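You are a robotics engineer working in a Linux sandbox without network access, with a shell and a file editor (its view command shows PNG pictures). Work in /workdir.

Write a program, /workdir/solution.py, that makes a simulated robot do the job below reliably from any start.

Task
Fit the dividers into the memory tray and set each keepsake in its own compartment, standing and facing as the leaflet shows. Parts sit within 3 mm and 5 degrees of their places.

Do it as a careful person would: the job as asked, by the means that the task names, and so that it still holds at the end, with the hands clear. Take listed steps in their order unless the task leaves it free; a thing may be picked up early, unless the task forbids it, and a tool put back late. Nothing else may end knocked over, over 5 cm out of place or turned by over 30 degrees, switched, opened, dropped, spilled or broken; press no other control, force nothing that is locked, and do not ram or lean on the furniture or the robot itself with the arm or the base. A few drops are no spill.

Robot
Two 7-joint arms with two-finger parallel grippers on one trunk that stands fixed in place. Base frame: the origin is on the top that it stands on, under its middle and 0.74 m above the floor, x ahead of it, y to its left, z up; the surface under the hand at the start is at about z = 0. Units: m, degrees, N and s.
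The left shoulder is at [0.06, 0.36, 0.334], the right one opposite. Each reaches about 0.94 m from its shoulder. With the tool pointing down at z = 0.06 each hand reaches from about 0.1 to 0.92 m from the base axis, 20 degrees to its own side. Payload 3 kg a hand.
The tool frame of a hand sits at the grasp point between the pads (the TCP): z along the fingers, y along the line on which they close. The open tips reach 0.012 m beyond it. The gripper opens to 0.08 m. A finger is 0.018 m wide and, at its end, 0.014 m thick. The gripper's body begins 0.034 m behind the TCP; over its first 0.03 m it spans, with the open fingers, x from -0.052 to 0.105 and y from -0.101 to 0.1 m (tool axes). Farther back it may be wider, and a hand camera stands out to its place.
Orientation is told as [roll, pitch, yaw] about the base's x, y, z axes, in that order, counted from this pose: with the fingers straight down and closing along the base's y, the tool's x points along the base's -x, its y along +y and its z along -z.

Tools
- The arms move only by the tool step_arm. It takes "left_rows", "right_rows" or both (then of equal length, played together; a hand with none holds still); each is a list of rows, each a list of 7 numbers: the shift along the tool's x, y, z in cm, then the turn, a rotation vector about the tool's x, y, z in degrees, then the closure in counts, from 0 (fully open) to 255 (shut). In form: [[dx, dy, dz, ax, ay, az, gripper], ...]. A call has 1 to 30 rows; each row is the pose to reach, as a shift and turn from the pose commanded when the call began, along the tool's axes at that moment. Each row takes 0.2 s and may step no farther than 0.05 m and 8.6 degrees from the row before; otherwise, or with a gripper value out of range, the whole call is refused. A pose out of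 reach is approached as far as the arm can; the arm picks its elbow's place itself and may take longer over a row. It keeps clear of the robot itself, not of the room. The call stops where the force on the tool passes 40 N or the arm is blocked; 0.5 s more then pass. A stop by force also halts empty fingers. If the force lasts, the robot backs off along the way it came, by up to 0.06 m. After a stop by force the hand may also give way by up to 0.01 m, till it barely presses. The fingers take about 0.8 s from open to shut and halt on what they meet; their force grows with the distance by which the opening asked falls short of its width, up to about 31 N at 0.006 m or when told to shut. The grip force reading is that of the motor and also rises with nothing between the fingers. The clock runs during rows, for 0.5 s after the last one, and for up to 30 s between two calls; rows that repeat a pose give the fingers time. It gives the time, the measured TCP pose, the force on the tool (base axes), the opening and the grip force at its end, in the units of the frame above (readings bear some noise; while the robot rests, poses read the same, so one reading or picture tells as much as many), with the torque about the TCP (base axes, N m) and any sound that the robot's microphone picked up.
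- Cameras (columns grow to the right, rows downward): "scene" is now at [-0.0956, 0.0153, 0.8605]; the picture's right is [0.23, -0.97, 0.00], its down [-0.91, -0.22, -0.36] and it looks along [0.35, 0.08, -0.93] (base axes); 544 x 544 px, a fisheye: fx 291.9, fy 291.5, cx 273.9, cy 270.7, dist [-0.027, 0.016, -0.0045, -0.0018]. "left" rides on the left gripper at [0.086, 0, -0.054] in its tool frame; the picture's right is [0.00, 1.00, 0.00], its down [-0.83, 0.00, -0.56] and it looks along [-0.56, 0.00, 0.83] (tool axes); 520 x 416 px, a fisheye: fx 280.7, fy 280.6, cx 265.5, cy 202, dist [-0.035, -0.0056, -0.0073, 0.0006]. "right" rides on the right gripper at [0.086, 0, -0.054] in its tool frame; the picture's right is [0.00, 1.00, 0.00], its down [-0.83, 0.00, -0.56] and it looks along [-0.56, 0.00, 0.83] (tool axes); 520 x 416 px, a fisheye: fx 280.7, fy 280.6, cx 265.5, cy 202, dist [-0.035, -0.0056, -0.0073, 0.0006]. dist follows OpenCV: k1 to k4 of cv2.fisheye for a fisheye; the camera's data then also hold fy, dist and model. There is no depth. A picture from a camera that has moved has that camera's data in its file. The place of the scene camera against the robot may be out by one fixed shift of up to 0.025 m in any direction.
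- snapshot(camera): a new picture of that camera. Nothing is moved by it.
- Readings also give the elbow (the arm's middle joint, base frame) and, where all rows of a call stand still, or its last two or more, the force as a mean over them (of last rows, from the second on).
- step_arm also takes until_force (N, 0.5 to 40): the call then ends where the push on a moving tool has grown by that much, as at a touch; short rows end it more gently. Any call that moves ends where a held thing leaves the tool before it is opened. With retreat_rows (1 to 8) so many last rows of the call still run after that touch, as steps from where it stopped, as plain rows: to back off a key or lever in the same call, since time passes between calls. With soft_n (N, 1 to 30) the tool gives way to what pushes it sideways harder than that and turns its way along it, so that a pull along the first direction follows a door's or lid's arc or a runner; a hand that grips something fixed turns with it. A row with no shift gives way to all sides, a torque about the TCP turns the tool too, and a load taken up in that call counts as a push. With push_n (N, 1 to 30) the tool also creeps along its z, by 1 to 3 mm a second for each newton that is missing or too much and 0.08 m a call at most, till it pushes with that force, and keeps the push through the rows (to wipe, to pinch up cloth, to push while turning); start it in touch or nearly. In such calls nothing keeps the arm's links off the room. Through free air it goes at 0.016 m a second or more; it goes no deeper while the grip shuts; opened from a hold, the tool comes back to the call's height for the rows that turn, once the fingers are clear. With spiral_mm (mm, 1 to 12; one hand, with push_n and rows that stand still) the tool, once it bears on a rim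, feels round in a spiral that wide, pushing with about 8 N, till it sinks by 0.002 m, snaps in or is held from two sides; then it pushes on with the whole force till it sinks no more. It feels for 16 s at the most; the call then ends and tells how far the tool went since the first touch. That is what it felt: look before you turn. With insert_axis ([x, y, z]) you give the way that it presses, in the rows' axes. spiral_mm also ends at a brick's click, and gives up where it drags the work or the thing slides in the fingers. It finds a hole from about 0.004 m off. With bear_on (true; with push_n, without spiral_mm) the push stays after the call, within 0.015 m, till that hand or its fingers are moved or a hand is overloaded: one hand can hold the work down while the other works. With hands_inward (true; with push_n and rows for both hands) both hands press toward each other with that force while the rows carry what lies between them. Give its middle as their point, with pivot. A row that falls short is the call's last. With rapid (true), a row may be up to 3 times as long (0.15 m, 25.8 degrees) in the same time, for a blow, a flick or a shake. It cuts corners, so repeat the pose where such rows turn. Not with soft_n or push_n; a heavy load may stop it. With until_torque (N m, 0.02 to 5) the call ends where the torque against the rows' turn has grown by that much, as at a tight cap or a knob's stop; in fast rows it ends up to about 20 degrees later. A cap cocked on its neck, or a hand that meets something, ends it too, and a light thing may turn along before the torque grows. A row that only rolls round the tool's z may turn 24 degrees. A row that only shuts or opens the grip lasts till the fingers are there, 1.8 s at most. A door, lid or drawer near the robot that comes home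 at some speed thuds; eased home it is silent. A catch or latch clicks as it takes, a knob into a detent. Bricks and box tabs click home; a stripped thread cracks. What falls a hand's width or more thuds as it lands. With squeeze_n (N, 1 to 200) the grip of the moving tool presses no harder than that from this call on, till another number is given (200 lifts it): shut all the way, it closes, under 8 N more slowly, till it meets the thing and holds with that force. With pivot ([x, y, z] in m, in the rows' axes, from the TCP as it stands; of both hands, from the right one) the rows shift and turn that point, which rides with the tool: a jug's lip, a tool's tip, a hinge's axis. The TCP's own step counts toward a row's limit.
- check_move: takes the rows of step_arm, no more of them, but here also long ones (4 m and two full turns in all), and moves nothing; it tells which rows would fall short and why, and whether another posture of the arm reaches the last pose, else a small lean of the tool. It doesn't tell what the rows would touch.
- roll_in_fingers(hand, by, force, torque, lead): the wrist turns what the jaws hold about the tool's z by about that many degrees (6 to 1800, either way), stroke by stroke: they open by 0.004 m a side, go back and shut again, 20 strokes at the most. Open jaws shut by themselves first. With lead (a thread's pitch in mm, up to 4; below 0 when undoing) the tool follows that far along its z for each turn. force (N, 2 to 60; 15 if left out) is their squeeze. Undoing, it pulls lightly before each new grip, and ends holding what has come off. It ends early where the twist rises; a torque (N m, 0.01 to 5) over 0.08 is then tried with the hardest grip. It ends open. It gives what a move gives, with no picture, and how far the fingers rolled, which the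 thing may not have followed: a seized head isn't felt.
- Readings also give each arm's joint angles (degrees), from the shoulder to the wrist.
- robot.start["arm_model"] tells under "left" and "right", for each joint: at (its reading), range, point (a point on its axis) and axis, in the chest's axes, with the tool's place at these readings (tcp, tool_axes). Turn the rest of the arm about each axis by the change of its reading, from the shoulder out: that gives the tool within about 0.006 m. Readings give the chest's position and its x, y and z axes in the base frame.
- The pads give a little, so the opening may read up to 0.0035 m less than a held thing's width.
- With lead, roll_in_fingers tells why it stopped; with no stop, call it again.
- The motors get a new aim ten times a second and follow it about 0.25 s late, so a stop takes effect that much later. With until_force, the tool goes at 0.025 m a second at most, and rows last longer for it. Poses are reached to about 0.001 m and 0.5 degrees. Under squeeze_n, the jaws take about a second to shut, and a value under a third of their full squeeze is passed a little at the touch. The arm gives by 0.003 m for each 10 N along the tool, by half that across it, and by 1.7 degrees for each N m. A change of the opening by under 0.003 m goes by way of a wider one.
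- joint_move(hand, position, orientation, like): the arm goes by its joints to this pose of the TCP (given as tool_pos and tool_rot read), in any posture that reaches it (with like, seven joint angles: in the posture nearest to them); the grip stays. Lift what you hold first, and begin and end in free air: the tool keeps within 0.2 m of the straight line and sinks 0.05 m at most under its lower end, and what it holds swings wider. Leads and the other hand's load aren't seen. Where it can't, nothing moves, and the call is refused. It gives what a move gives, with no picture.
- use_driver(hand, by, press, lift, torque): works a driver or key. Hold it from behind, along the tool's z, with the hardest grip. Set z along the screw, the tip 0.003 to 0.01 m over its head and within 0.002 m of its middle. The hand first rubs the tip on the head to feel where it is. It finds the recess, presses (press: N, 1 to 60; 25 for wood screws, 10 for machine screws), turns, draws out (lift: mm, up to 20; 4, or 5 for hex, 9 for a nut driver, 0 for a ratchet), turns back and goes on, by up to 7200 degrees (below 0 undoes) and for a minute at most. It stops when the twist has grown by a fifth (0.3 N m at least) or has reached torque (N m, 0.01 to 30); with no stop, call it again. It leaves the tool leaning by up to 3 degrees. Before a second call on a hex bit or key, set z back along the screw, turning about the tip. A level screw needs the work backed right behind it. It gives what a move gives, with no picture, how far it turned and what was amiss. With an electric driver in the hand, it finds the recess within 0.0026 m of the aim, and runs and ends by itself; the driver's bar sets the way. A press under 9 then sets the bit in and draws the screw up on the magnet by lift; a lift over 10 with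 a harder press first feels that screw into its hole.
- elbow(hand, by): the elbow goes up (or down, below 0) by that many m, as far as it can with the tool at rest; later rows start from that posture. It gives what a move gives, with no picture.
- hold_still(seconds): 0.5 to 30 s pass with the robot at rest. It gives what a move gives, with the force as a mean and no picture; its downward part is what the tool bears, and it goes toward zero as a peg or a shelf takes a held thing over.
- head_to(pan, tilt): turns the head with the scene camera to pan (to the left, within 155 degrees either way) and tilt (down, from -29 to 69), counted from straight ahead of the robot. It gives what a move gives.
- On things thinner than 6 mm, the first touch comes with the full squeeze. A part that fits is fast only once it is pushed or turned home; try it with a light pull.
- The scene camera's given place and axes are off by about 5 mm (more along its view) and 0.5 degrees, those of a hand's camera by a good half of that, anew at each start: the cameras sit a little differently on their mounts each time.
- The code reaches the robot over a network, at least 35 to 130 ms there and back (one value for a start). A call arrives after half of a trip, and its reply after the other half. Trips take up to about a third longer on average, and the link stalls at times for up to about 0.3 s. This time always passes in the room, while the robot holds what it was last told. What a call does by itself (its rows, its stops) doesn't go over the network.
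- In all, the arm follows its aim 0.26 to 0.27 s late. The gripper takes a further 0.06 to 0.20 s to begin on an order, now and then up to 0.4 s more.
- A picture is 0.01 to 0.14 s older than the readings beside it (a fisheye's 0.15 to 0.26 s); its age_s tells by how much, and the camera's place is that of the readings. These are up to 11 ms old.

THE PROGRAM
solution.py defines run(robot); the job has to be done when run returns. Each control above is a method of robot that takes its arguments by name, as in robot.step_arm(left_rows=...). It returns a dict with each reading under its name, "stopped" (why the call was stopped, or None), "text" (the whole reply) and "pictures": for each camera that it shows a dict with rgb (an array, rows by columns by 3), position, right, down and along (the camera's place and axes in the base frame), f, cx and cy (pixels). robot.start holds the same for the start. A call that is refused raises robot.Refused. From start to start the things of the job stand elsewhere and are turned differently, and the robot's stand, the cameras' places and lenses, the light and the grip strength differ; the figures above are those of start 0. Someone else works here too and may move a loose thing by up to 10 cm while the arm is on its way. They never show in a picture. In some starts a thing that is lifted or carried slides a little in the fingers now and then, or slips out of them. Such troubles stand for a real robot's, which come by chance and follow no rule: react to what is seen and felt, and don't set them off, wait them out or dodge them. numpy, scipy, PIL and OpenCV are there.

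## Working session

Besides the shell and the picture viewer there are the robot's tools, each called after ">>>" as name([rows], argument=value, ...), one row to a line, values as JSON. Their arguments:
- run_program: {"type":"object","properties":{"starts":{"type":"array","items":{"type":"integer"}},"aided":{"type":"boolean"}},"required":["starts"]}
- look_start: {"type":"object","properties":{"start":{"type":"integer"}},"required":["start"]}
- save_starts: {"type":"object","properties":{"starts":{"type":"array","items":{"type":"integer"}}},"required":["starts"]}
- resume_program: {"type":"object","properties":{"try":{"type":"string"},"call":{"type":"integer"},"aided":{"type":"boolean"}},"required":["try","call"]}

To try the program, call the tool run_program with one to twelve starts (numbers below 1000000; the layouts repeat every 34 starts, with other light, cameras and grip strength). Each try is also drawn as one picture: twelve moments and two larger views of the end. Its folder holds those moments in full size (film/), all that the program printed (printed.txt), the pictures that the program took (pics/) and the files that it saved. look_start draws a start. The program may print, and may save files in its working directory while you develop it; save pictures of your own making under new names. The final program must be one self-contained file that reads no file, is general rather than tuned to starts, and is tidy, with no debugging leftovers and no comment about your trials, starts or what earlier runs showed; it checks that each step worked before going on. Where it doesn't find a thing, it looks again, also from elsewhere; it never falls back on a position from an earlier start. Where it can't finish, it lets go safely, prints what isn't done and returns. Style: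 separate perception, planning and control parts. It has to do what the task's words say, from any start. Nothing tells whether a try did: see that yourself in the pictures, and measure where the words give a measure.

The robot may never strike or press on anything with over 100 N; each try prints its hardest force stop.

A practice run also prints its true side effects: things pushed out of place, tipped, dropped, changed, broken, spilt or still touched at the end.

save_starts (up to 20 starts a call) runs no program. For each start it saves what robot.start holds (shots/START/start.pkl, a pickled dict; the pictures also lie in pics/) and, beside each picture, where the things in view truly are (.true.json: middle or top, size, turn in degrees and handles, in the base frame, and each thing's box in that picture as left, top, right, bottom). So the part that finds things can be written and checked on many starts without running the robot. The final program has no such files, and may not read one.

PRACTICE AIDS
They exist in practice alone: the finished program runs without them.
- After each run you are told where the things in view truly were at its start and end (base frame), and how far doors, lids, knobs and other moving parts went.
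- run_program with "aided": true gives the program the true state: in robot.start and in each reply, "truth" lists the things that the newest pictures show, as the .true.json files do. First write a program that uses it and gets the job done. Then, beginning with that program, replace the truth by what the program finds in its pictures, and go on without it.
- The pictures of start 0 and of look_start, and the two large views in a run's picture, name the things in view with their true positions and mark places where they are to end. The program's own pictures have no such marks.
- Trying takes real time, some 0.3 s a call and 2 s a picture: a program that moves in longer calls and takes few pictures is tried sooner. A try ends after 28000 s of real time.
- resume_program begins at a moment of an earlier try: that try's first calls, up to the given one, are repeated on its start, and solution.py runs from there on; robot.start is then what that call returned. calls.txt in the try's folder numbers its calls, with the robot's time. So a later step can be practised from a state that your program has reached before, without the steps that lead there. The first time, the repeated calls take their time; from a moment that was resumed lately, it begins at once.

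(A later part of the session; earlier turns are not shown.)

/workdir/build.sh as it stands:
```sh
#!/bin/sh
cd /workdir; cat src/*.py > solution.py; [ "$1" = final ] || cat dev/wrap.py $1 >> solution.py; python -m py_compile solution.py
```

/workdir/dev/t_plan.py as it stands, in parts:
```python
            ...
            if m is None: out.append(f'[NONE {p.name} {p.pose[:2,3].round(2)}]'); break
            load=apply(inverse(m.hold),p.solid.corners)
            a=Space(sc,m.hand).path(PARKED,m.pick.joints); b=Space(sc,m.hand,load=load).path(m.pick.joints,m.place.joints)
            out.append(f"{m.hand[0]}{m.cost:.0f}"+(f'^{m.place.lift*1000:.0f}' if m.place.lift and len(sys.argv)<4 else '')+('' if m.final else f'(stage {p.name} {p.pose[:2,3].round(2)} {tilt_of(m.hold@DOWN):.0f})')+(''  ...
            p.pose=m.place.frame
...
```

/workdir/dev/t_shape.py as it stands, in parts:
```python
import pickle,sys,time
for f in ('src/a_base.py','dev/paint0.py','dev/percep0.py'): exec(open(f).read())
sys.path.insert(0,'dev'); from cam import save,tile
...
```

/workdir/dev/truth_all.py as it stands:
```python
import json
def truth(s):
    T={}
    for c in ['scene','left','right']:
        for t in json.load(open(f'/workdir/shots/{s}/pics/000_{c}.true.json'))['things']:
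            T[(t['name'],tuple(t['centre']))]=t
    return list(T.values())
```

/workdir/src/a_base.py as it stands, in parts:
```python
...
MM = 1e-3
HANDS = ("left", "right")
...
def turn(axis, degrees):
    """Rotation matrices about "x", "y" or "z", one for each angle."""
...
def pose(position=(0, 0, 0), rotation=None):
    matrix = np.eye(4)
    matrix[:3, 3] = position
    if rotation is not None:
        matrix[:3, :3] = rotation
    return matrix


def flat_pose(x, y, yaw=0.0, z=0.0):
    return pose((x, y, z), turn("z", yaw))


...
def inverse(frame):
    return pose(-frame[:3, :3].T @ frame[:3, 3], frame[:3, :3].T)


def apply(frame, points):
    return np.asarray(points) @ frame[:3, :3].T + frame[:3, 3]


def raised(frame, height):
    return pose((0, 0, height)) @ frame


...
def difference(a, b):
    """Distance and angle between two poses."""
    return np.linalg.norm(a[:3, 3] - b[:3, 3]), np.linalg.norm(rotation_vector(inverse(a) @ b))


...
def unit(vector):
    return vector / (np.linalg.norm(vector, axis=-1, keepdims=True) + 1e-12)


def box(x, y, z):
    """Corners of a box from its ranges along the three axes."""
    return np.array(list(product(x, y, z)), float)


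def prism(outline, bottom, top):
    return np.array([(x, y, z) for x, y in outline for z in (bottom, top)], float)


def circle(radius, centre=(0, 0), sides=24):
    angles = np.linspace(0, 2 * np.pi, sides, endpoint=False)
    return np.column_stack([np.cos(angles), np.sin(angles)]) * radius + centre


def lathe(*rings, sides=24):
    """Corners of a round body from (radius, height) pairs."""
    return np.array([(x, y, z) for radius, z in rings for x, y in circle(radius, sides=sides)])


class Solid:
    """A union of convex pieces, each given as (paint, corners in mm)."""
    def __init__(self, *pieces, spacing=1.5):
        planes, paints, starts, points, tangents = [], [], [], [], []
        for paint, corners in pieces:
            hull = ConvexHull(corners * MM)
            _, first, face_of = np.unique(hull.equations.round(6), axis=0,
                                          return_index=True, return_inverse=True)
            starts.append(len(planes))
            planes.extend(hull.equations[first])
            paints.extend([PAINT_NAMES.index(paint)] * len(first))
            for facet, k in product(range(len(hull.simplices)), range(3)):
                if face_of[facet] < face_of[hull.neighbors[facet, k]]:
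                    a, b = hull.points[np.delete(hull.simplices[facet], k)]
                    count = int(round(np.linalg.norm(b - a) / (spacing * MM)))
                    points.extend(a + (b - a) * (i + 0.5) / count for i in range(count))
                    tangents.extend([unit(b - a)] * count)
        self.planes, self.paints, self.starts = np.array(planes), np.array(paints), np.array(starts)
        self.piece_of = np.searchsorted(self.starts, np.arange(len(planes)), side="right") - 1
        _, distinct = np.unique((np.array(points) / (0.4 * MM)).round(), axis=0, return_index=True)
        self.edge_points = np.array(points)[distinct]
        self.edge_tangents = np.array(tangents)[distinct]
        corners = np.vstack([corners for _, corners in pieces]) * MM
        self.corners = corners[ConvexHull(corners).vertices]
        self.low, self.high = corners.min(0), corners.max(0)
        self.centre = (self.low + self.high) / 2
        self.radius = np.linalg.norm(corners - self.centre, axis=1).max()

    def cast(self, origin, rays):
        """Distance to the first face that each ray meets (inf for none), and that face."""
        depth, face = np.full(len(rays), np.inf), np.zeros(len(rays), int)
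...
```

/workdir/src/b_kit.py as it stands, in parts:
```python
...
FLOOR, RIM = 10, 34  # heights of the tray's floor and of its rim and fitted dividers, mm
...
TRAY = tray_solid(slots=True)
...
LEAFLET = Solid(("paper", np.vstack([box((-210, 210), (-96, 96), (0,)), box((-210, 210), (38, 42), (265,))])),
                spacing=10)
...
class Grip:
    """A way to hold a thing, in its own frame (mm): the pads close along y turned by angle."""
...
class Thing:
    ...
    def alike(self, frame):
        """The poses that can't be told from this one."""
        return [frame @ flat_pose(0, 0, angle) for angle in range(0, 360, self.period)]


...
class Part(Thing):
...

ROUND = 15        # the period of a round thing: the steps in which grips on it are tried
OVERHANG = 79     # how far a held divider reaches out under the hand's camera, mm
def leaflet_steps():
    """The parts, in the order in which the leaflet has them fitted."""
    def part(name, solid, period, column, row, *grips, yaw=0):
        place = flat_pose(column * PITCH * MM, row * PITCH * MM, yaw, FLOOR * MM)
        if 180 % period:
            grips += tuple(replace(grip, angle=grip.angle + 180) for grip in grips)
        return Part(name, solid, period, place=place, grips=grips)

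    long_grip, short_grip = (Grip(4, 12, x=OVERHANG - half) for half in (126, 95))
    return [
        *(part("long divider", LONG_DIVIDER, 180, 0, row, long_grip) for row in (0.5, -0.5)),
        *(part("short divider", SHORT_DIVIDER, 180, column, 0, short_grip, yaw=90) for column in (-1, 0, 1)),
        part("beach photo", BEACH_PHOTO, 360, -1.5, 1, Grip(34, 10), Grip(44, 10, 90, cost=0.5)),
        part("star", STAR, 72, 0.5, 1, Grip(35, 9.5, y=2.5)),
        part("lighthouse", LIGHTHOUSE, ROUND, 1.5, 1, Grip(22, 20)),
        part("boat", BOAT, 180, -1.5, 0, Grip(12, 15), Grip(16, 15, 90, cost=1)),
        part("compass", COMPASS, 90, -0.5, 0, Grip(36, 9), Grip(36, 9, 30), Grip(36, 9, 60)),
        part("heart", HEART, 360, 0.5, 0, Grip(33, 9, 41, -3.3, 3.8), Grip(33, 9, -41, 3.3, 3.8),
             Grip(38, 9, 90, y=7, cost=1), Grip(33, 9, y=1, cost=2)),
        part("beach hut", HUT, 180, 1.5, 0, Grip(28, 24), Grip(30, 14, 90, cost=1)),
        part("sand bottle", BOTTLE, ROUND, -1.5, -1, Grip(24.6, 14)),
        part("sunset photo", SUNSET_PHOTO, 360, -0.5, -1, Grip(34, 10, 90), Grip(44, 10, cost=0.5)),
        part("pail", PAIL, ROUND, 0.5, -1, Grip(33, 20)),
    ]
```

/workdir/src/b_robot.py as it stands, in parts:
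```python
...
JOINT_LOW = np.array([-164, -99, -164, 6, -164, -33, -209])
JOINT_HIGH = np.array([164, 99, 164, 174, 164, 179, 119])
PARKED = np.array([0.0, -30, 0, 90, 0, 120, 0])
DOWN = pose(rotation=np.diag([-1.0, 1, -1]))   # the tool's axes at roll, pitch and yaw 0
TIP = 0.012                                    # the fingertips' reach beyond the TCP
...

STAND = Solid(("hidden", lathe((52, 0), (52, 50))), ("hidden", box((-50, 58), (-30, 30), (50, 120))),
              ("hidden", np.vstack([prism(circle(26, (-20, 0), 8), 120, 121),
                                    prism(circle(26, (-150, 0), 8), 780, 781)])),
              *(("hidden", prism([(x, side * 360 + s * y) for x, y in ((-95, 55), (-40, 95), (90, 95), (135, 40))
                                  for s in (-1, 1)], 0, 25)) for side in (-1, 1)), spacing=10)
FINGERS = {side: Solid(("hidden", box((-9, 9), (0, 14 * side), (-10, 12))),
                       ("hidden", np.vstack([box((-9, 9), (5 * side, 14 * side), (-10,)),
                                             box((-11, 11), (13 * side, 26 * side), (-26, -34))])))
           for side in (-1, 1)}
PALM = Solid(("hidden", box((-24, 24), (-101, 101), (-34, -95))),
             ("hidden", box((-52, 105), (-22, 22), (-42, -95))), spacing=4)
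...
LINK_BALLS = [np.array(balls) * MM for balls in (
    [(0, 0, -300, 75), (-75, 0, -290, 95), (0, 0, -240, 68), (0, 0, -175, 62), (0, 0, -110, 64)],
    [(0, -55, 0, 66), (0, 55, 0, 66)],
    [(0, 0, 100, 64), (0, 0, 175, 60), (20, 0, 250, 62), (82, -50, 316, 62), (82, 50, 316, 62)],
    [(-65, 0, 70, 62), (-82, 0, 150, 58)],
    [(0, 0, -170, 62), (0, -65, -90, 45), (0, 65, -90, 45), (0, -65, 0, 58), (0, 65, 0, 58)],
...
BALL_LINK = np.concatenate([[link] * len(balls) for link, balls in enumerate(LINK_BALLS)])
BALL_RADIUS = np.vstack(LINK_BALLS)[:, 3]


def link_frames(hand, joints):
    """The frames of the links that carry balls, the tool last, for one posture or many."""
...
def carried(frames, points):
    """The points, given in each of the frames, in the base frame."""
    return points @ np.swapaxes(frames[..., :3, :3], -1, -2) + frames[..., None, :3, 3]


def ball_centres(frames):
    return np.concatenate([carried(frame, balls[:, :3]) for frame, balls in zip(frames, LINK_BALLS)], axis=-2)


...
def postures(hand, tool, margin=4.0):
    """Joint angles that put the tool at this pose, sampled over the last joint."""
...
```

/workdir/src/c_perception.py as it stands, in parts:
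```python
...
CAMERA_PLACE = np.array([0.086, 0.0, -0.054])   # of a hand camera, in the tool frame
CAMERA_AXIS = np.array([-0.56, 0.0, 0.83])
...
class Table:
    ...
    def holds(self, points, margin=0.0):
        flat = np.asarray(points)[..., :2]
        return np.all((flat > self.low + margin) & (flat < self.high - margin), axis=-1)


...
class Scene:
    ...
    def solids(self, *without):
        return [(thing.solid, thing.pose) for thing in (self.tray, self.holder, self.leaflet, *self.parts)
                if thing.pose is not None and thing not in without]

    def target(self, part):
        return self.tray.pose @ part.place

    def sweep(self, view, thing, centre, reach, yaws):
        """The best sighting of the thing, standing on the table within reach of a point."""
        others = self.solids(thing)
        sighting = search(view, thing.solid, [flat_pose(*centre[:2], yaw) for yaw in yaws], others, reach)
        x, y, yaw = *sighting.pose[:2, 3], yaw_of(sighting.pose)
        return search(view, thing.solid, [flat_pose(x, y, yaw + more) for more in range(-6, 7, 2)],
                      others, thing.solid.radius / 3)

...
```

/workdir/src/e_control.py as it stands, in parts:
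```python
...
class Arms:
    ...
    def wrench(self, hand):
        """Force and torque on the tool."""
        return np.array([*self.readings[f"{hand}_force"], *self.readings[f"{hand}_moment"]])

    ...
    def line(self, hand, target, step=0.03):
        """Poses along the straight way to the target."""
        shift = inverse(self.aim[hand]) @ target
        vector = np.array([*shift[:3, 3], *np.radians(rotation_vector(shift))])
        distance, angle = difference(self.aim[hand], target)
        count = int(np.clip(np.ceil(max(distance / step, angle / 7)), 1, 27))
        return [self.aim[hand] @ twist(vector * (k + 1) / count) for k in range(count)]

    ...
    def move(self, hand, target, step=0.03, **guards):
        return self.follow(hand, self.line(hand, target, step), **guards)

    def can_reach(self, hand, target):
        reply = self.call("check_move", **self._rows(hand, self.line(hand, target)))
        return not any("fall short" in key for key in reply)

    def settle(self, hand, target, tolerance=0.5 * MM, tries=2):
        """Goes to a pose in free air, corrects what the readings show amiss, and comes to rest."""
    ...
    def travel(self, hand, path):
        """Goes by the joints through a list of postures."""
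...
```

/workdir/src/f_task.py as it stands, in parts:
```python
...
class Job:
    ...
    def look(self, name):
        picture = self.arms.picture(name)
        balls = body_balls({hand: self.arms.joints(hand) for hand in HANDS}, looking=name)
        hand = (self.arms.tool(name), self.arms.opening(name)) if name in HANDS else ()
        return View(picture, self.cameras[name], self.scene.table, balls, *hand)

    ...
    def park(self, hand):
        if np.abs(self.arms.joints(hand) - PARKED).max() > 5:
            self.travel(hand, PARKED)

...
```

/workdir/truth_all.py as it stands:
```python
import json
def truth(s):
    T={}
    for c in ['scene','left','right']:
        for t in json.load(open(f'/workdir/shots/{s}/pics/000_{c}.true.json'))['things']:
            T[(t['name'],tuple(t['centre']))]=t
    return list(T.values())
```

View /workdir/start0/pics/000_scene.png

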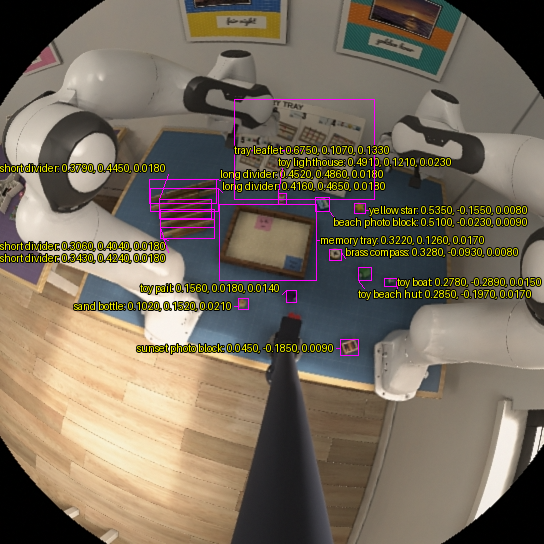

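```bash
cd /workdir; python - <<'E'
import re
s=open('src/b_robot.py').read()
a=s.index('STAND = Solid('); b=s.index('FINGERS = {')
s=s[:a]+'''STAND = Solid(("hidden", lathe((51, 0), (51, 43))), ("hidden", box((-46, 33), (-30, 30), (43, 93))),
              ("hidden", box((-105, 73), (-26, 26), (93, 111))),
              ("hidden", np.vstack([prism(circle(20, (0, 0), 8), 111, 112), prism(circle(28, (-150, 0), 8), 780, 781)])),
              *(("hidden", prism([(x, side * 360 + s * y) for x, y in ((-95, 55), (-40, 95), (90, 95), (135, 40))
                                  for s in (-1, 1)], 0, 25)) for side in (-1, 1)), spacing=6)
'''+s[b:]
s=s.replace('''BALL_RADIUS = np.vstack(LINK_BALLS)[:, 3]
''','''BALL_RADIUS = np.vstack(LINK_BALLS)[:, 3]
GRIPPER_BALLS = 10   # the last so many cover what PALM and FINGERS describe more closely
''')
open('src/b_robot.py','w').write(s)
s=open('src/b_kit.py').read()
s=s.replace('''    long_grip, short_grip = (Grip(4, 12, x=OVERHANG - half) for half in (126, 95))
''','''    long_grips, short_grips = ([Grip(4, 12, x=OVERHANG - half), Grip(4, 12, x=33 - half, cost=1.5),
                                Grip(4, 12, x=half - 33, cost=3)] for half in (126, 95))
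''').replace('0, row, long_grip)','0, row, *long_grips)').replace('column, 0, short_grip,','column, 0, *short_grips,').replace('\n\n\n\n\n','\n\n\n')
open('src/b_kit.py','w').write(s)
E
cat > src/d_planning.py <<'E'


# ======================================================================================
# Planning
# ======================================================================================

HOVER = 0.075       # over a grip or a place: the hand's camera has it in the middle of its picture
HEADROOM = 0.06     # all that lies on the table is lower than this
WALL_GAP = 0.14     # walls may stand this near to the mat
BODY_GAP = 0.035    # kept from the robot's own body, of which BODY_SLACK may be given up at a stop
BODY_SLACK = 0.025
WORK_CENTRE = np.array([0.35, 0.0, 0.0])
PICK_GAP, RELEASE_GAP = 0.008, 0.002   # between each open finger and the thing
JOINT_WEIGHT = np.array([1.5, 1.5, 1, 1, 0.7, 0.7, 0.3]) / 180


def other(hand):
    return HANDS[1 - HANDS.index(hand)]


def effort(start, goal):
    return np.linalg.norm((goal - start) * JOINT_WEIGHT, axis=-1)


def distances(a, b):
    """From each point of one set to each of another."""
    squares = (a ** 2).sum(axis=-1)[..., None] + (b ** 2).sum(axis=-1)[..., None, :] - 2 * a @ np.swapaxes(b, -1, -2)
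    return np.sqrt(squares.clip(0))


class Space:
    """The room that one arm has, with the other arm at rest and perhaps a load in the hand."""

    def __init__(self, scene, hand, other_joints=PARKED, load=None):
        self.scene, self.hand = scene, hand
        self.other = ball_centres(link_frames(other(hand), other_joints))
        self.loaded = load is not None
        self.points = np.vstack([(0, 0, TIP), *([load] if self.loaded else [])])
        self.radii = np.concatenate([BALL_RADIUS, np.full(len(self.points), 0.004)])
        self.links = np.concatenate([BALL_LINK, np.full(len(self.points), 6)])
        self.gripper = np.arange(len(self.radii)) >= len(BALL_RADIUS) - GRIPPER_BALLS

    def gaps(self, joints, low=False):
        """Gaps to each kind of obstacle in each posture, that to the robot's body first.

        A low gripper is among the things on the table, where hand_gap checks it instead.
        """
        frames = link_frames(self.hand, joints)
        centres = np.concatenate([ball_centres(frames), carried(frames[-1], self.points)], axis=1)
        x, y, z = np.moveaxis(centres, -1, 0)
        near, far = self.scene.table.low - WALL_GAP, self.scene.table.high + WALL_GAP
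        inner = self.links < 4
        own = distances(centres, centres[:, inner]) - self.radii[inner]
        own[:, self.links[:, None] - self.links[inner] < 3] = 1
        column = np.where(self.links > 3, own[..., self.links[inner] < 2].min(axis=-1), 1)
        body = np.minimum((distances(centres, self.other) - BALL_RADIUS).min(axis=-1), column)
        fixed = [body - BODY_GAP, own.min(axis=-1), np.min([far[0] - x, far[1] - y, y - near[1]], axis=0)]
        loose = [z - HEADROOM, STAND.distance(centres) - 0.005]
        if self.scene.leaflet.pose is not None:
            loose.append(LEAFLET.distance(apply(inverse(self.scene.leaflet.pose), centres)) - 0.012)
        moving = self.links > 1
        gaps = [(gap - self.radii)[:, moving].min(axis=1) for gap in fixed]
        gaps += [(gap - self.radii)[:, moving & ~(self.gripper & low)].min(axis=1) for gap in loose]
        return np.array([*gaps, *([-frames[-1][:, 2, 2] - 0.4] * self.loaded)]).T

    def options(self, tool, low=False):
        """Clear postures for a pose of the tool, and how awkward each is."""
        joints = postures(self.hand, tool)
        room = np.minimum(joints - JOINT_LOW, JOINT_HIGH - joints)
        costs = (3 * np.exp(-room / 12).sum(axis=1) + (np.abs(joints[:, [2, 4]]) / 110).sum(axis=1) ** 2
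                 + np.maximum(np.abs(joints[:, 0]) - 90, 0) / 45 + np.exp((35 - joints[:, 3]) / 12))
        best = np.argsort(costs)[:100]
        if not len(best):
            return joints, costs
        gaps = self.gaps(joints[best], low)
        clear = (gaps[:, 0] > -BODY_SLACK) & (gaps[:, 1:].min(axis=1) > 0)
        return joints[best][clear], costs[best][clear] + 1.2 * np.exp(-gaps[clear].min(axis=1) / 0.015)

    def approach(self, tool, hover):
        """The cost and the posture of hovering where a pose can then be reached in a straight line."""
        low, low_costs = self.options(tool, low=True)
        high, high_costs = self.options(hover) if len(low) else (low, low_costs)
        if len(high):
            change = np.abs(low[:, None] - high).max(axis=-1)
            costs = np.where(change < 40, (low_costs[:, None] + high_costs) / 2 + change / 60, np.inf).min(axis=0)
            if np.isfinite(costs.min()):
                return costs.min(), high[costs.argmin()]
        return np.inf, None

    def path(self, start, goal):
        """Postures between which the joints can move evenly, from start to goal; None if there are none."""
        least = np.minimum(self.gaps(np.array([start, goal])).min(axis=0), 0) - 1e-6

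        def free(a, b):
            return np.all(self.gaps(np.linspace(a, b, 2 + int(np.abs(b - a).max() / 3))) >= least)

        if free(start, goal):
            return [goal]
        random = np.random.default_rng(0)
        nodes = random.uniform([-150, -80, -60, 50, -30, -15, -200], [150, 60, 60, 165, 30, 15, 110], (560, 7))
        nodes[:, 5] += 180 - nodes[:, 1] - nodes[:, 3]
        nodes[:200] = np.linspace(start, goal, 200) + random.normal(0, 16, (200, 7))
        nodes[200:260] = np.repeat([start, goal], 30, axis=0) + random.normal(0, 8, (60, 7))
        nodes = nodes[np.all((nodes > JOINT_LOW + 8) & (nodes < JOINT_HIGH - 8), axis=1)]
        nodes = np.vstack([start, goal, nodes[self.gaps(nodes).min(axis=1) > 0.005]])
        lengths = effort(nodes[:, None], nodes) ** 1.3 + 0.15
        known_free = set()
        for _ in range(600):
            distance, previous = dijkstra(lengths, indices=1, return_predecessors=True)
            if np.isinf(distance[0]):
                break
            route = [0]
            while route[-1] != 1:
                route.append(previous[route[-1]])
            for edge in zip(route, route[1:]):
                if edge not in known_free and not free(*nodes[list(edge)]):
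                    lengths[edge] = lengths[edge[::-1]] = 0
                    break
                known_free.add(edge)
            else:
                return list(nodes[route[1:]])
        return None


def gap_between(pieces, obstacles, enough=0.02):
    """The least gap between two lists of (solid, pose) pairs."""
    gap = enough
    for (piece, frame), (solid, place) in product(pieces, obstacles):
        relative = inverse(place) @ frame
        corners = apply(relative, piece.corners)
        if np.all(corners.min(axis=0) < solid.high + gap) and np.all(corners.max(axis=0) > solid.low - gap):
            gap = min(gap, solid.distance(apply(relative, piece.edge_points)).min(),
                      piece.distance(apply(inverse(relative), solid.edge_points)).min())
    return gap


def hand_gap(tool, opening, obstacles):
    """How far the fingers and the palm are from the table, the stand and (solid, pose) pairs."""
    pieces = [(PALM, tool), *((finger, tool @ pose((0, side * opening / 2, 0))) for side, finger in FINGERS.items())]
    lowest = min(apply(frame, piece.corners)[:, 2].min() for piece, frame in pieces)
    return gap_between(pieces, [*obstacles, (STAND, np.eye(4))], min(lowest, 0.02))


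def hold_of(grip, lean=0):
    """The tool's pose in the frame of the thing that it holds."""
    return flat_pose(grip.x * MM, grip.y * MM, grip.angle, grip.tips * MM + TIP) @ DOWN @ pose(rotation=turn("y", lean))


def load_of(solid, held):
    """Points that outline a held solid, in the tool's frame."""
    return apply(held, np.vstack([solid.corners[::max(len(solid.corners) // 8, 1)],
                                  np.linspace(solid.low, solid.high, 9)]))


def gate_height(solid, frame, tool):
    """How far over a grip the fingertips are clear of the thing."""
    return apply(frame, solid.corners)[:, 2].max() - tool[2, 3] + TIP + 0.009


def viewpoint(point, distance, yaw, lean=0):
    """A pose of the tool from which its camera looks at a point."""
    axes = turn("z", yaw) @ DOWN[:3, :3] @ turn("y", lean)
    return pose(point - axes @ (CAMERA_PLACE + distance * CAMERA_AXIS), axes)


@dataclass
class Stop:
    """One end of a transfer: the thing's pose there, and the tool's pose and posture over it."""
    cost: float
    frame: np.ndarray
    hover: np.ndarray
    joints: np.ndarray
    opening: float
    lift: float = 0.0    # how far over its place the thing is let go, for the fingers to have room


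@dataclass
class Transfer:
    cost: float
    hand: str
    grip: Grip
    hold: np.ndarray
    pick: Stop
    place: Stop
    final: bool = True


class Planner:
    """Chooses the hand, the grip and the postures for moving a part."""

    def __init__(self, scene):
        self.scene = scene
        self.refused = []    # (hand, tool pose) that the robot would not reach

    def _stop(self, part, hand, hold, frame, opening, room, lift=0.0):
        """The stop with the handiest hover from which the way down is clear, or None."""
        tool, obstacles = raised(frame @ hold, lift), self.scene.solids(part)
        if any(hand == which and np.all(np.less(difference(tool, known), (0.025, 12))) for which, known in self.refused):
            return None
        space = Space(self.scene, hand)
        if not len(space.options(tool, low=True)[0]):
            return None
        gate = raised(tool, gate_height(part.solid, frame, frame @ hold))
        back, inward = -tool[:3, 2] * [1, 1, 0], unit((WORK_CENTRE - tool[:3, 3]) * [1, 1, 0])
        for aside in (0, 0.04, 0.08):
            hover = pose(HOVER * back + aside * inward) @ raised(frame @ hold, HOVER)
            way = [gate, *(pose(share * (hover - gate)[:3, 3]) @ gate for share in (0.25, 0.5, 1))]
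            least = min(min(hand_gap(step, opening, obstacles),
                            gap_between([(part.solid, step @ inverse(hold))], [*obstacles, (STAND, np.eye(4))]))
                        for step in way)
            cost, joints = Space(self.scene, hand, load=load_of(part.solid, inverse(hold))).approach(tool, hover) \
                if least > 1.5 * MM else (np.inf, None)
            if joints is not None:
                cost += aside / 0.06 + 2 * np.exp(-min(room, least) / 0.003) + lift / 0.008
                return Stop(cost, frame, hover, joints, opening, lift)
        return None

    def pick_stop(self, part, hand, grip, hold, frame):
        for gap in (PICK_GAP, PICK_GAP / 2):
            opening = grip.width * MM + 2 * gap
            room = hand_gap(frame @ hold, opening, self.scene.solids(part))
            if room > 1.5 * MM:
                return self._stop(part, hand, hold, frame, opening, room * gap / PICK_GAP)
        return None

    def place_stop(self, part, hand, grip, hold, frame):
        opening = grip.width * MM + 2 * RELEASE_GAP
        lift, room = self.release_lift(part, frame @ hold, opening)
        return None if lift is None else self._stop(part, hand, hold, frame, opening, room + 0.002, lift)

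    def release_lift(self, part, tool, opening):
        """How far the tool must stay over a pose for the fingers to open there, and their room then."""
        lift, obstacles = 0.0, self.scene.solids(part)
        while lift < (0.001 if part.is_divider else 0.022):
            room = hand_gap(raised(tool, lift), opening, obstacles)
            if room > 1.0 * MM:
                return lift, room
            lift += max(1.05 * MM - room, 1.0 * MM)
        return None, 0.0

    def transfers(self, part, origin, destinations, grips, leans, bound=np.inf):
        """The best way to move the part from one pose to any of some others, if it costs less than the bound."""
        best = None
        for grip, lean, hand in sorted(product(grips, leans, HANDS), key=lambda way: way[0].cost + abs(way[1]) / 15):
            hold, base = hold_of(grip, lean), grip.cost + abs(lean) / 15
            if base + 1.5 > bound:
                break
            picks = [stop for frame in part.alike(origin) if (stop := self.pick_stop(part, hand, grip, hold, frame))
                     and base + stop.cost < bound]
            places = [stop for frame in (destinations if picks else ())
                      if (stop := self.place_stop(part, hand, grip, hold, frame))]
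            for pick, place in product(picks, places):
                cost = base + pick.cost + place.cost + effort(pick.joints, place.joints)
                if cost < bound:
                    best, bound = Transfer(cost, hand, grip, hold, pick, place), cost
        return best

    def free_spots(self, part):
        """Places on the table with room round them, the handiest first."""
        points = np.array(list(product(np.arange(0.14, 0.56, 0.04), np.arange(-0.4, 0.41, 0.04), [0.01])))
        room = np.min([solid.distance(apply(inverse(frame), points))
                       for solid, frame in [*self.scene.solids(part), (STAND, np.eye(4))]], axis=0)
        good = (room > part.solid.radius + 0.025) & self.scene.table.holds(points, 0.06)
        awkward = np.linalg.norm(points - WORK_CENTRE, axis=1) - 2 * np.minimum(room, part.solid.radius + 0.06)
        return points[good][np.argsort(awkward[good])]

    def next_move(self, part):
        """A transfer to the part's place or, failing that, to a spot from which there is one."""
        targets = part.alike(self.scene.target(part))
        direct = self.transfers(part, part.pose, targets, part.grips, (0,))
        if not direct or direct.cost > 9:
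            direct = self.transfers(part, part.pose, targets, part.grips, (-15, 15, -30, 30),
                                    direct.cost if direct else np.inf) or direct
        if direct and (direct.cost < 15 or part.is_divider):
            return direct
        for spot in self.free_spots(part)[::3][:4]:
            frames = [flat_pose(*spot[:2], yaw) for yaw in range(0, 360, 45)]
            staging = self.transfers(part, part.pose, frames, part.grips, (0, -20, 20, -35, 35, -45, 45, -52, 52),
                                     direct.cost - 3 if direct else np.inf)
            if staging and self.transfers(part, staging.place.frame, targets, part.grips, (0,)):
                return replace(staging, final=False)
        return direct

    def viewing(self, hand, tools, start):
        """The handiest of these poses of the tool with its posture, as (cost, pose, posture)."""
        best = np.inf, None, None
        for tool in tools:
            joints, costs = Space(self.scene, hand).options(tool)
            if len(joints):
                costs = costs + effort(start, joints)
                best = min(best, (costs.min(), tool, joints[costs.argmin()]), key=lambda option: option[0])
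        return best
E
python - <<'E'
s=open('/workdir/dev/t_plan.py').read()
s=s.replace("load=apply(inverse(m.hold),p.solid.corners)","load=load_of(p.solid,inverse(m.hold))")
s=s.replace("out.append(f\"{m.hand[0]}{m.cost:.0f}\"","ln=np.degrees(np.arcsin(-m.hold[2,0]));out.append(f\"{m.hand[0]}{m.cost:.0f}\"+(f'/{ln:.0f}' if abs(ln)>1 else '')+(f'g{m.grip.cost:.0f}' if m.grip.cost>.9 else '')+(f'T{t:.0f}' if t>8 else '')")
open('/workdir/dev/t_plan.py','w').write(s)
E
ls /tmp/scene*.pkl | wc -l; export OMP_NUM_THREADS=1 OPENBLAS_NUM_THREADS=1; (timeout 550 python dev/t_plan.py 0 2 5 6 > /tmp/p1.txt 2>&1 &  timeout 550 python dev/t_plan.py 11 16 24 26 18 > /tmp/p2.txt 2>&1; wait); cat /tmp/p1.txt /tmp/p2.txt
```

```text
34
0 [NONE long divider [0.42 0.47]] [NONE long divider [0.45 0.49]] [NONE short divider [0.31 0.41]] [NONE short divider [0.34 0.43]] [NONE short divider [0.38 0.45]] r6/-15 r4<1,2> r2 l8<1,2> r5 [NONE heart [ 0.09 -0.01]] l3 r2T13<1,2> l11/15 r3 93
2 [NONE long divider [0.48 0.48]] [NONE long divider [0.44 0.49]] [NONE short divider [0.31 0.5 ]] [NONE short divider [0.35 0.5 ]] [NONE short divider [0.4  0.49]] r4 l7 r2 r4g1 r4 r5 r2 r2 r6 r3 82
5 [NONE long divider [0.49 0.51]] [NONE long divider [0.45 0.51]] [NONE short divider [0.33 0.51]] [NONE short divider [0.41 0.51]] [NONE short divider [0.37 0.51]] r6<1,2> r4 r2 r2 r5 [NONE heart [0.17 0.31]] r2 r2 l10/15<2,2> r3 64
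6 [NONE long divider [0.35 0.57]] [NONE long divider [0.31 0.55]] [NONE short divider [0.27 0.54]] [NONE short divider [0.23 0.53]] [NONE short divider [0.19 0.52]] r6 r4 l3 r3 r4 r6 r4/15 r9<1,2> r5 r8 57
11 [NONE long divider [0.47 0.51]] [NONE long divider [0.51 0.52]] [NONE short divider [0.35 0.47]] [NONE short divider [0.39 0.48]] [NONE short divider [0.43 0.49]] r5 r4 r2 r2 r4 r7 l4 r3T8<1,2> [NONE sunset photo [0.09 0.  ]] r3 58
16 [NONE long divider [0.27 0.08]] [NONE long divider [0.23 0.07]] [NONE short divider [0.11 0.03]] [NONE short divider [0.15 0.04]] [NONE short divider [0.19 0.06]] r6 r9/-30 l2 r6/-30 r15/20(stage compass [ 0.14 -0.44] 20)<1,2> l4 r11/-30 l6<1,2> r6/-30T18 r12 r10/-30T16<1,2> 158
24 [NONE long divider [0.37 0.44]] [NONE long divider [0.42 0.43]] [NONE short divider [0.25 0.46]] [NONE short divider [0.29 0.45]] [NONE short divider [0.33 0.44]] l8 l4 r2 r2 r5 r4 r2 r3 r5 l4 89
26 [NONE long divider [0.4  0.33]] [NONE long divider [0.36 0.33]] [NONE short divider [0.23 0.33]] [NONE short divider [0.27 0.33]] [NONE short divider [0.32 0.33]] r9<2,2> l5 l1 r4g1<1,2> l5 l4 l2 r2 l7/15<1,2> l3 51
18 [NONE long divider [0.39 0.38]] [NONE long divider [0.35 0.36]] [NONE short divider [0.25 0.29]] [NONE short divider [0.28 0.32]] [NONE short divider [0.32 0.34]] l7/15<1,2> l4 l2 l3 r4 l4 r3 r2 l6 l4 60
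```

```bash
cd /workdir; python - <<'E'
s=open('src/d_planning.py').read()
a=s.index('    def _stop('); b=s.index('    def pick_stop(')
s=s[:a]+'''    def _stop(self, part, hand, hold, frame, opening, room, lift=0.0):
        """The stop with the handiest hover from which the way down is clear, or None."""
        tool, obstacles = raised(frame @ hold, lift), self.scene.solids(part)
        if any(hand == which and np.all(np.less(difference(tool, known), (0.025, 12))) for which, known in self.refused):
            return None
        space = Space(self.scene, hand, load=load_of(part.solid, inverse(hold)))
        lows = space.options(tool, low=True)
        if not len(lows[0]):
            return None
        gate = raised(frame @ hold, self.gate_height(part, frame, hold))
        back, inward = -tool[:3, 2] * [1, 1, 0], unit((WORK_CENTRE - tool[:3, 3]) * [1, 1, 0])
        for aside in (0, 0.04, 0.08):
            hover = pose(HOVER * back + aside * inward) @ raised(frame @ hold, HOVER)
            cost, joints = space.hovering(hover, *lows)
            if joints is not None:
                way = [pose(share * (hover - gate)[:3, 3]) @ gate for share in (0, 0.2, 0.4, 0.7)]
                least = min(min(hand_gap(step, opening, obstacles), self.load_gap(part, step @ inverse(hold)))
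                            for step in way)
                if least > 1.5 * MM:
                    cost += aside / 0.06 + 2 * np.exp(-min(room, least) / 0.003) + lift / 0.008
                    return Stop(cost, frame, hover, joints, opening, lift)
        return None

    def load_gap(self, part, frame):
        return gap_between([(part.solid, frame)], [*self.scene.solids(part), (STAND, np.eye(4))], 0.01)

    def gate_height(self, part, frame, hold):
        """How far to rise straight up for the fingers to clear the thing, or the thing its surroundings."""
        height = apply(frame, part.solid.corners)[:, 2].max() - (frame @ hold)[2, 3] + TIP + 0.009
        in_tray = self.scene.in_tray(frame[:3, 3], -part.solid.radius / 2)
        return max(height, (RIM + 8) * MM - frame[2, 3]) if in_tray else height

'''+s[b:]
a=s.index('def gate_height(solid'); b=s.index('def viewpoint(')
s=s[:a]+s[b:]
a=s.index('    def approach('); b=s.index('    def path(')
s=s[:a]+'''    def hovering(self, hover, lows, low_costs):
        """The cost and the posture of hovering such that one of the low postures is near."""
        highs, high_costs = self.options(hover)
        change = np.abs(lows[:, None] - highs).max(axis=-1)
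        costs = np.where(change < 40, (low_costs[:, None] + high_costs) / 2 + change / 60, np.inf).min(axis=0)
        return (costs.min(), highs[costs.argmin()]) if np.isfinite(costs).any() else (np.inf, None)

'''+s[b:]
s=s.replace('''        corners = apply(relative, piece.corners)
        if np.all(corners.min(axis=0) < solid.high + gap) and np.all(corners.max(axis=0) > solid.low - gap):
            gap = min(gap, solid.distance(apply(relative, piece.edge_points)).min(),
                      piece.distance(apply(inverse(relative), solid.edge_points)).min())
''','''        corners = apply(relative, piece.corners)
        if np.all(corners.min(axis=0) < solid.high + gap) and np.all(corners.max(axis=0) > solid.low - gap):
            for body, points in ((solid, apply(relative, piece.edge_points)),
                                 (piece, apply(inverse(relative), solid.edge_points))):
                close = np.all((points > body.low - gap) & (points < body.high + gap), axis=1)
                gap = body.distance(points[close]).min(initial=gap)
''')
s=s.replace("best = np.argsort(costs)[:100]","best = np.argsort(costs)[:100:2]")
open('src/d_planning.py','w').write(s)
s=open('src/c_perception.py').read()
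s=s.replace('''    def sweep(self''','''    def in_tray(self, point, margin=0.0):
        return np.all(np.abs(apply(inverse(self.tray.pose), point)[:2]) < TRAY.high[:2] - margin)

    def sweep(self''')
open('src/c_perception.py','w').write(s)
s=open('src/b_kit.py').read()
s=s.replace("ROUND = 15 ","ROUND = 30 ")
open('src/b_kit.py','w').write(s)
E
export OMP_NUM_THREADS=1 OPENBLAS_NUM_THREADS=1; python -m cProfile -s tottime dev/t_plan.py 18 | head -20 | cut -c1-200
```

```text
18 r3 r3 r3 r3 r3 l7/15^17<1,2> l4^16 l2 l3 r4^16 l4^16 r3^1 r3^12 l6^15 l4^6 19
         3808975 function calls (3787284 primitive calls) in 20.598 seconds

   Ordered by: internal time

   ncalls  tottime  percall  cumtime  percall filename:lineno(function)
   376828    2.643    0.000    2.643    0.000 {method 'reduce' of 'numpy.ufunc' objects}
     3464    2.561    0.001   11.495    0.003 d_planning.py:121(gap_between)
   156852    1.961    0.000    2.013    0.000 a_base.py:67(apply)
   147612    1.703    0.000    3.355    0.000 a_base.py:63(inverse)
     8738    0.914    0.000    0.914    0.000 {method 'reduceat' of 'numpy.ufunc' objects}
   161680    0.829    0.000    1.155    0.000 _twodim_base_impl.py:176(eye)
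     8738    0.788    0.000    1.916    0.000 a_base.py:170(distance)
     1524    0.784    0.001    1.088    0.001 d_planning.py:25(distances)
   155904    0.636    0.000    1.746    0.000 a_base.py:46(pose)
      734    0.607    0.001    1.491    0.002 b_robot.py:80(postures)
   170728    0.606    0.000    1.639    0.000 fromnumeric.py:89(_wrapreduction_any_all)
      762    0.533    0.001    4.218    0.006 d_planning.py:43(gaps)
    14167    0.445    0.000    0.497    0.000 a_base.py:33(turn)
   170721    0.366    0.000    2.005    0.000 fromnumeric.py:2589(all)
```

```bash
cd /workdir; sed -i 's/^ROUND = 30 /ROUND = 45 /' src/b_kit.py; python - <<'E'
s=open('src/d_planning.py').read()
s=s.replace('''        relative = inverse(place) @ frame
        corners = apply(relative, piece.corners)
''','''        if np.linalg.norm(frame[:3, 3] - place[:3, 3]) > piece.reach + solid.reach + gap:
            continue
        relative = inverse(place) @ frame
        corners = apply(relative, piece.corners)
''')
open('src/d_planning.py','w').write(s)
s=open('src/a_base.py').read()
s=s.replace('''axis=1).max()

    def cast''','''axis=1).max()
        self.reach = np.linalg.norm(corners, axis=1).max()

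    def cast''')
open('src/a_base.py','w').write(s)
E
export OMP_NUM_THREADS=1 OPENBLAS_NUM_THREADS=1; (timeout 570 python dev/t_plan.py $(seq 0 2 33) > /tmp/p1.txt 2>&1 &  timeout 570 python dev/t_plan.py $(seq 1 2 33) > /tmp/p2.txt 2>&1; wait); sort -n /tmp/p1.txt /tmp/p2.txt
```

```text
0 l5 l6g3 r3 r5g2 l5 r6/-15 r4<1,2> r2 l8 r5 [NONE heart [ 0.09 -0.01]] l3 r2<1,2> l11/15 r3 13
1 l4g2 l4g2 r7/15g2<1,2> r6/15g2 l5 [NONE beach photo [ 0.1  -0.02]] r6 r3 r2 r4 r4 r2 r2 r5 l6 10
2 l7g3 l7g3 l7g2 l6g2 l5 r4 l7 r2 r4g1 r4 r5 r2 r2 r6 r3 7
3 r4g2 r3 r5g2 r4 r3 l7<1,2> l4 l2 r4 l4 l4 l5/15 l6/30 r5 l3 8
4 l4 l4 l9 l8/15g2 l9/-15g3 l4 r6 r5 l2 l7/15 r4 r3 r2 r5<1,2> l5/15 12
5 l4 l6g3 l7g2 l5 l5 r6<1,2> r4 r2 r2 r5 [NONE heart [0.17 0.31]] r2 r2 l10/15<2,2> r3 11
6 l7g3 l8/-15g3 l8/15g2 l9/15g2 l8/30g2 r6 r4 l3 r3 r4 r6 r4/15 r9<1,2> r5 r8 11
7 l4 l5 r6/15g2 r8/30g2<1,2> l9/30g2 l5 r4 r4 r3/15 r4 r5 r3 l4 r5 l6/-30 13
8 l2 r2 r2 r3 r3 l4 r4 l2 r2 l4 l6 r3 l2 l11/-15 l3 8
9 r3g2 r3g2<1,2> r7g2 r5g2 r5g2 l9/15 r5 l5<1,2> l3 r4 l7/15 r3 r3 r5 r3 14
10 r4 r4 r3 r3 r4 l6 l8/30 l2 r7 l8/30<1,2> l4 l2 l2 r7 r7 13
11 l6<1,2> l6g3 r6/15g2 l6 l5 r5 r4 r2 r2 r4 r7 l4 r4<1,2> [NONE sunset photo [0.09 0.  ]] r3 12
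12 l4g2 l4g2 l9/-15g3 l7g2 l5 r5 l6 r2 r7 r6 r5 r2 r2 r5 r5<1,2> 10
13 l5 l7g2<1,2> l7/15g2 l7g2 l6g2 r4 r5 l3 l7 r4 r4 r7g1 r3 r5 r3 12
14 l3 l4 r5g2 r5g2 l6 l4 r4 l3 r8/30g1<1,2> l5 l8/30 r2 l2 r4 r4 10
15 l5 l7g3 l6g2 l6g2 l6g2 l6 [NONE star [0.1  0.02]] r1 r4g1 r4 l6 r2 r3 r5 r3<1,2> 13
16 l4 l4 r7g2<1,2> l5/15g2 l4 r6 r9/-30 l2 r6/-30 r15/20(stage compass [ 0.14 -0.44] 20)<1,2> l4 r11/-30 l6<1,2> r6/-30 r12 r11/-30<1,2> 21
17 l4 l5<1,2> l7g2 l5 l4 r5 l5 r2 r7 r4 r5 l3 r7<1,2> r5/-15 l6 10
18 r3 r3 r3 r3 r3 l7/15<1,2> l4 l2 l3 r4 l4 r3 r2 l6 l4 9
19 l6g3 l9g3 l8g2 l7/15g2 l7/15g2 l8<1,2> r6<1,2> r2 r4 r4 r6 l4 r3 r8/-15 r3 11
20 l4 l4g2 l8g2 l8g3 r7/15g2 l4 r6 r2 r1 r5 r8/15<1,2> r8<1,2> r2 r5 l6/-30 15
21 l5 l5 r3<1,2> r3 r5g2 r4 l5 r2 r2 r4 r7/-15 l9 r2 r5 r3 14
22 r2 r2 r3 r3 r3 l7<2,1> l7<1,2> l2 l2 r4 l7 l5<1,2> l3 l6 r4 9
23 r3g2 r3 r4g2 r3<1,2> r3 l10/-30 l7<1,2> r2 r3/-15 r5 r5 r2 r3 l6 r3 10
24 r3g2 r4g2 l8/30g2 r7g3<1,2> r4g2 l8 l4 r2 r2 r5 r4 r2 r3 r5 l4 8
25 r5g3 l4 r4 r5g2 r7g2 r5 l4 r6/-30 r4 r8/-30 r8/-15 r7/-30 r4 r11/15 r6/-30 21
26 r3 r3 r5g2 r3 r3 r7/-15 l5 l1 r4g1<1,2> l5 l4 l2 r3 l7/15<1,2> l4 8
27 r4 r3 r4 r3 r2 l6 l7<None,3> l2 l3/15 r6 l4 l6g1<1,2> r11/15<1,2> l5 l7<1,2> 17
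28 l4 l6g3 r3 r3 r5g2 r4 l4 l2 l7/15g1 r4 l5 r2 r2 r5 l4 9
29 l6g2<1,2> l7g3 l7g2 l6g2 l5 l6 r4<1,2> r1 r2<1,2> r5 l7 r2 r6/15 r5 r3 14
30 r3g2 r3 r3<1,2> r3 r4 l6 l4 l2 l4 l5 l6<1,2> r2 r2 l6 r3 7
31 r3 r3 r3 r3 r3 l5 l9<1,2> r2 r7 l4 l6 l2 r2 l5 l5 5
32 l4 l5<1,2> r4 r6g2 l7g3 r9/-15 l5<1,2> l2 l6/15<1,2> r8/-15 r9/-30 l6/30<1,2> l5/-15 r10/-15 r6/-30 26
33 r3 r2 r9g2 r3 r2 l5 r4 r2 r2 l4 l5 l4 l2 l7<1,2> l3 6
```

```bash
cd /workdir; cat > /tmp/t.py <<'E'
exec(open('/workdir/dev/load.py').read())
for xy in ((0.088,0.0),(0.1,0.02)):
  print(xy); print('     '+' '.join(f'{y:4d}' for y in range(0,360,15)))
  for lean in range(-56,57,8):
    row=[]
    for yaw in range(0,360,15):
        tool=flat_pose(*xy,yaw)@hold_of(Grip(34,9),lean)
        g=hand_gap(tool,0.044,[]); g2=hand_gap(raised(tool,0.012),0.044,[])
        row.append(min(g,g2))
    print(f'{lean:4d} '+' '.join(f'{g*1000:4.0f}' for g in row))
E
python /tmp/t.py; ls runs; cat runs/011*/notes.txt | head -20 | cut -c1-200
```

```text
(0.088, 0.0)
        0   15   30   45   60   75   90  105  120  135  150  165  180  195  210  225  240  255  270  285  300  315  330  345
 -56  -43  -43  -43  -43  -43  -43  -43  -43  -43  -43  -43  -43  -43  -43  -43  -43  -43  -43  -43  -43  -43  -43  -43  -43
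 -48  -29  -29  -29  -29  -29  -29  -29  -29  -29  -29  -29  -29  -29  -29  -29  -29  -29  -29  -29  -29  -29  -29  -29  -29
 -40  -21  -24  -22  -21  -22  -23  -23  -14  -14  -14  -14  -14  -14  -14  -14  -14  -14  -14  -23  -23  -22  -21  -22  -24
 -32  -23  -24  -24  -23  -24  -24  -25  -14   -8   -8   -8   -8   -4   -8   -8   -8   -8  -14  -25  -24  -24  -23  -24  -24
 -24  -22  -23  -23  -24  -23  -24  -25  -18  -12  -11  -11  -11   -9  -11  -11  -11  -12  -18  -25  -24  -23  -24  -23  -23
 -16  -23  -24  -23  -24  -24  -24  -25  -24  -21  -15  -17  -18  -18  -18  -17  -15  -21  -24  -25  -24  -24  -24  -23  -24
  -8  -22  -24  -23  -22  -23  -24  -25  -24  -23  -23  -20  -20  -22  -20  -20  -23  -23  -24  -25  -24  -23  -22  -23  -24
   0  -22  -24  -24  -23  -23  -24  -24  -24  -23  -23  -24  -20  -22  -20  -24  -23  -23  -24  -24  -24  -23  -23  -24  -24
   8  -22  -21  -21  -23  -23  -24  -25  -24  -23  -22  -23  -24  -22  -24  -23  -22  -23  -24  -25  -24  -23  -23  -21  -21
  16  -22  -20  -21  -21  -22  -24  -25  -24  -24  -24  -23  -24  -23  -24  -23  -24  -24  -24  -25  -24  -22  -21  -21  -20
  24  -22  -20  -20  -21  -22  -18  -25  -24  -23  -24  -23  -23  -22  -23  -23  -24  -23  -24  -25  -18  -22  -21  -20  -20
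  32  -22  -20  -20  -20  -20  -14  -25  -24  -24  -23  -24  -24  -23  -24  -24  -23  -24  -24  -25  -14  -20  -20  -20  -20
  40  -17  -18  -17  -15  -15  -12  -23  -23  -22  -21  -21  -25  -22  -25  -21  -21  -22  -23  -23  -12  -15  -15  -17  -18
  48   -7   -9   -9  -10   -9   -9  -19  -23  -22  -21  -24  -25  -24  -25  -24  -21  -22  -23  -19   -9   -9  -10   -9   -9
  56    1   -0   -2   -4   -6   -7  -16  -25  -23  -22  -23  -25  -24  -25  -23  -22  -23  -25  -16   -7   -6   -4   -2   -0
(0.1, 0.02)
        0   15   30   45   60   75   90  105  120  135  150  165  180  195  210  225  240  255  270  285  300  315  330  345
 -56  -43  -43  -43  -43  -43  -43  -43  -43  -43  -43  -43  -43  -43  -43  -43  -43  -43  -43  -43  -43  -43  -43  -43  -43
 -48  -29  -29  -29  -29  -29  -29  -29  -29  -29  -29  -29  -29  -29  -29  -29  -29  -29  -29  -29  -29  -29  -29  -29  -29
 -40  -25  -21  -22  -23  -22  -21  -22  -20  -14  -14  -14  -14  -14  -14  -14  -14  -14  -14  -14  -25  -24  -24  -21  -21
 -32  -25  -24  -23  -24  -24  -25  -24  -23  -13   -3   -2    1    1    1   -1   -3   -2    0  -12  -25  -24  -24  -24  -23
 -24  -24  -24  -23  -23  -24  -24  -23  -24  -22  -11   -7   -5   -2   -4   -4   -7   -5   -1  -18  -25  -24  -24  -22  -24
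 -16  -23  -21  -23  -24  -23  -23  -24  -24  -23  -20   -9   -9   -9   -9   -9   -9   -8   -6  -22  -24  -24  -24  -23  -24
  -8  -23  -21  -21  -21  -23  -24  -24  -25  -24  -23  -15  -16  -16  -15  -15  -13   -9  -14  -25  -24  -24  -23  -24  -21
   0  -24  -21  -21  -21  -22  -23  -24  -24  -24  -23  -24  -21  -19  -21  -21  -17  -16  -23  -24  -24  -24  -23  -24  -21
   8  -20  -21  -21  -21  -22  -14  -25  -24  -24  -23  -24  -21  -19  -21  -21  -21  -23  -24  -24  -25  -24  -23  -15  -21
  16  -19  -21  -21  -21  -22   -8  -22  -24  -24  -24  -23  -24  -19  -21  -23  -24  -23  -23  -24  -24  -23  -20  -14  -21
  24  -19  -21  -21  -21  -20   -8  -18  -25  -24  -24  -22  -24  -24  -24  -23  -23  -24  -24  -23  -24  -22  -11  -14  -21
  32  -19  -19  -18  -17  -13   -7  -12  -25  -24  -24  -24  -23  -24  -24  -23  -24  -24  -25  -24  -23  -13   -7  -14  -18
  40  -10  -11  -11   -9   -7   -4   -7  -25  -24  -24  -21  -21  -25  -21  -22  -23  -22  -21  -22  -20   -4   -7  -11  -11
  48    2    1   -2   -3   -3   -0   -3  -23  -23  -23  -24  -24  -25  -21  -24  -24  -22  -17  -25  -18   -2   -3   -3   -1
  56    1    1    1    1    1    1   -4  -21  -23  -23  -23  -23  -24  -23  -23  -23  -20  -21  -24  -13    1    1    1    1
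003_start0
004_start0
005_start0
006_start0
007_start0
008_start0
009_start18
010_start8
011_start8
[24] done
```

```bash
cd /workdir; cat > dev/x9.py <<'E'
def _run(robot):
    job = Job(robot); arms = job.arms
    job.park("left")
    hand = "right"
    tool = flat_pose(0.16, 0, 180, 0.17) @ DOWN @ pose(rotation=turn("y", -30))
    J, c = Space(job.scene, hand).options(tool)
    job.travel(hand, J[c.argmin()]); arms.settle(hand, tool); arms.grip(hand)
    job.look(hand)
    for x in (0.069,):
        t = pose((x - 0.16, 0, -0.03)) @ tool
        print("reach", arms.can_reach(hand, t)); arms.move(hand, t, 0.005, until_force=5); print(arms.tool(hand)[:3, 3], arms.wrench(hand))
        job.look(hand)
        t2 = raised(t, -0.035)
        print("reach", arms.can_reach(hand, t2)); print(arms.move(hand, t2, 0.002, until_force=5), arms.tool(hand)[:3, 3], arms.wrench(hand))
        job.look(hand); job.look("scene")
        arms.move(hand, t, 0.005)
    arms.move(hand, tool, 0.01)
    print("done")
E
./build.sh dev/x9.py
```

```text
(no output)
```

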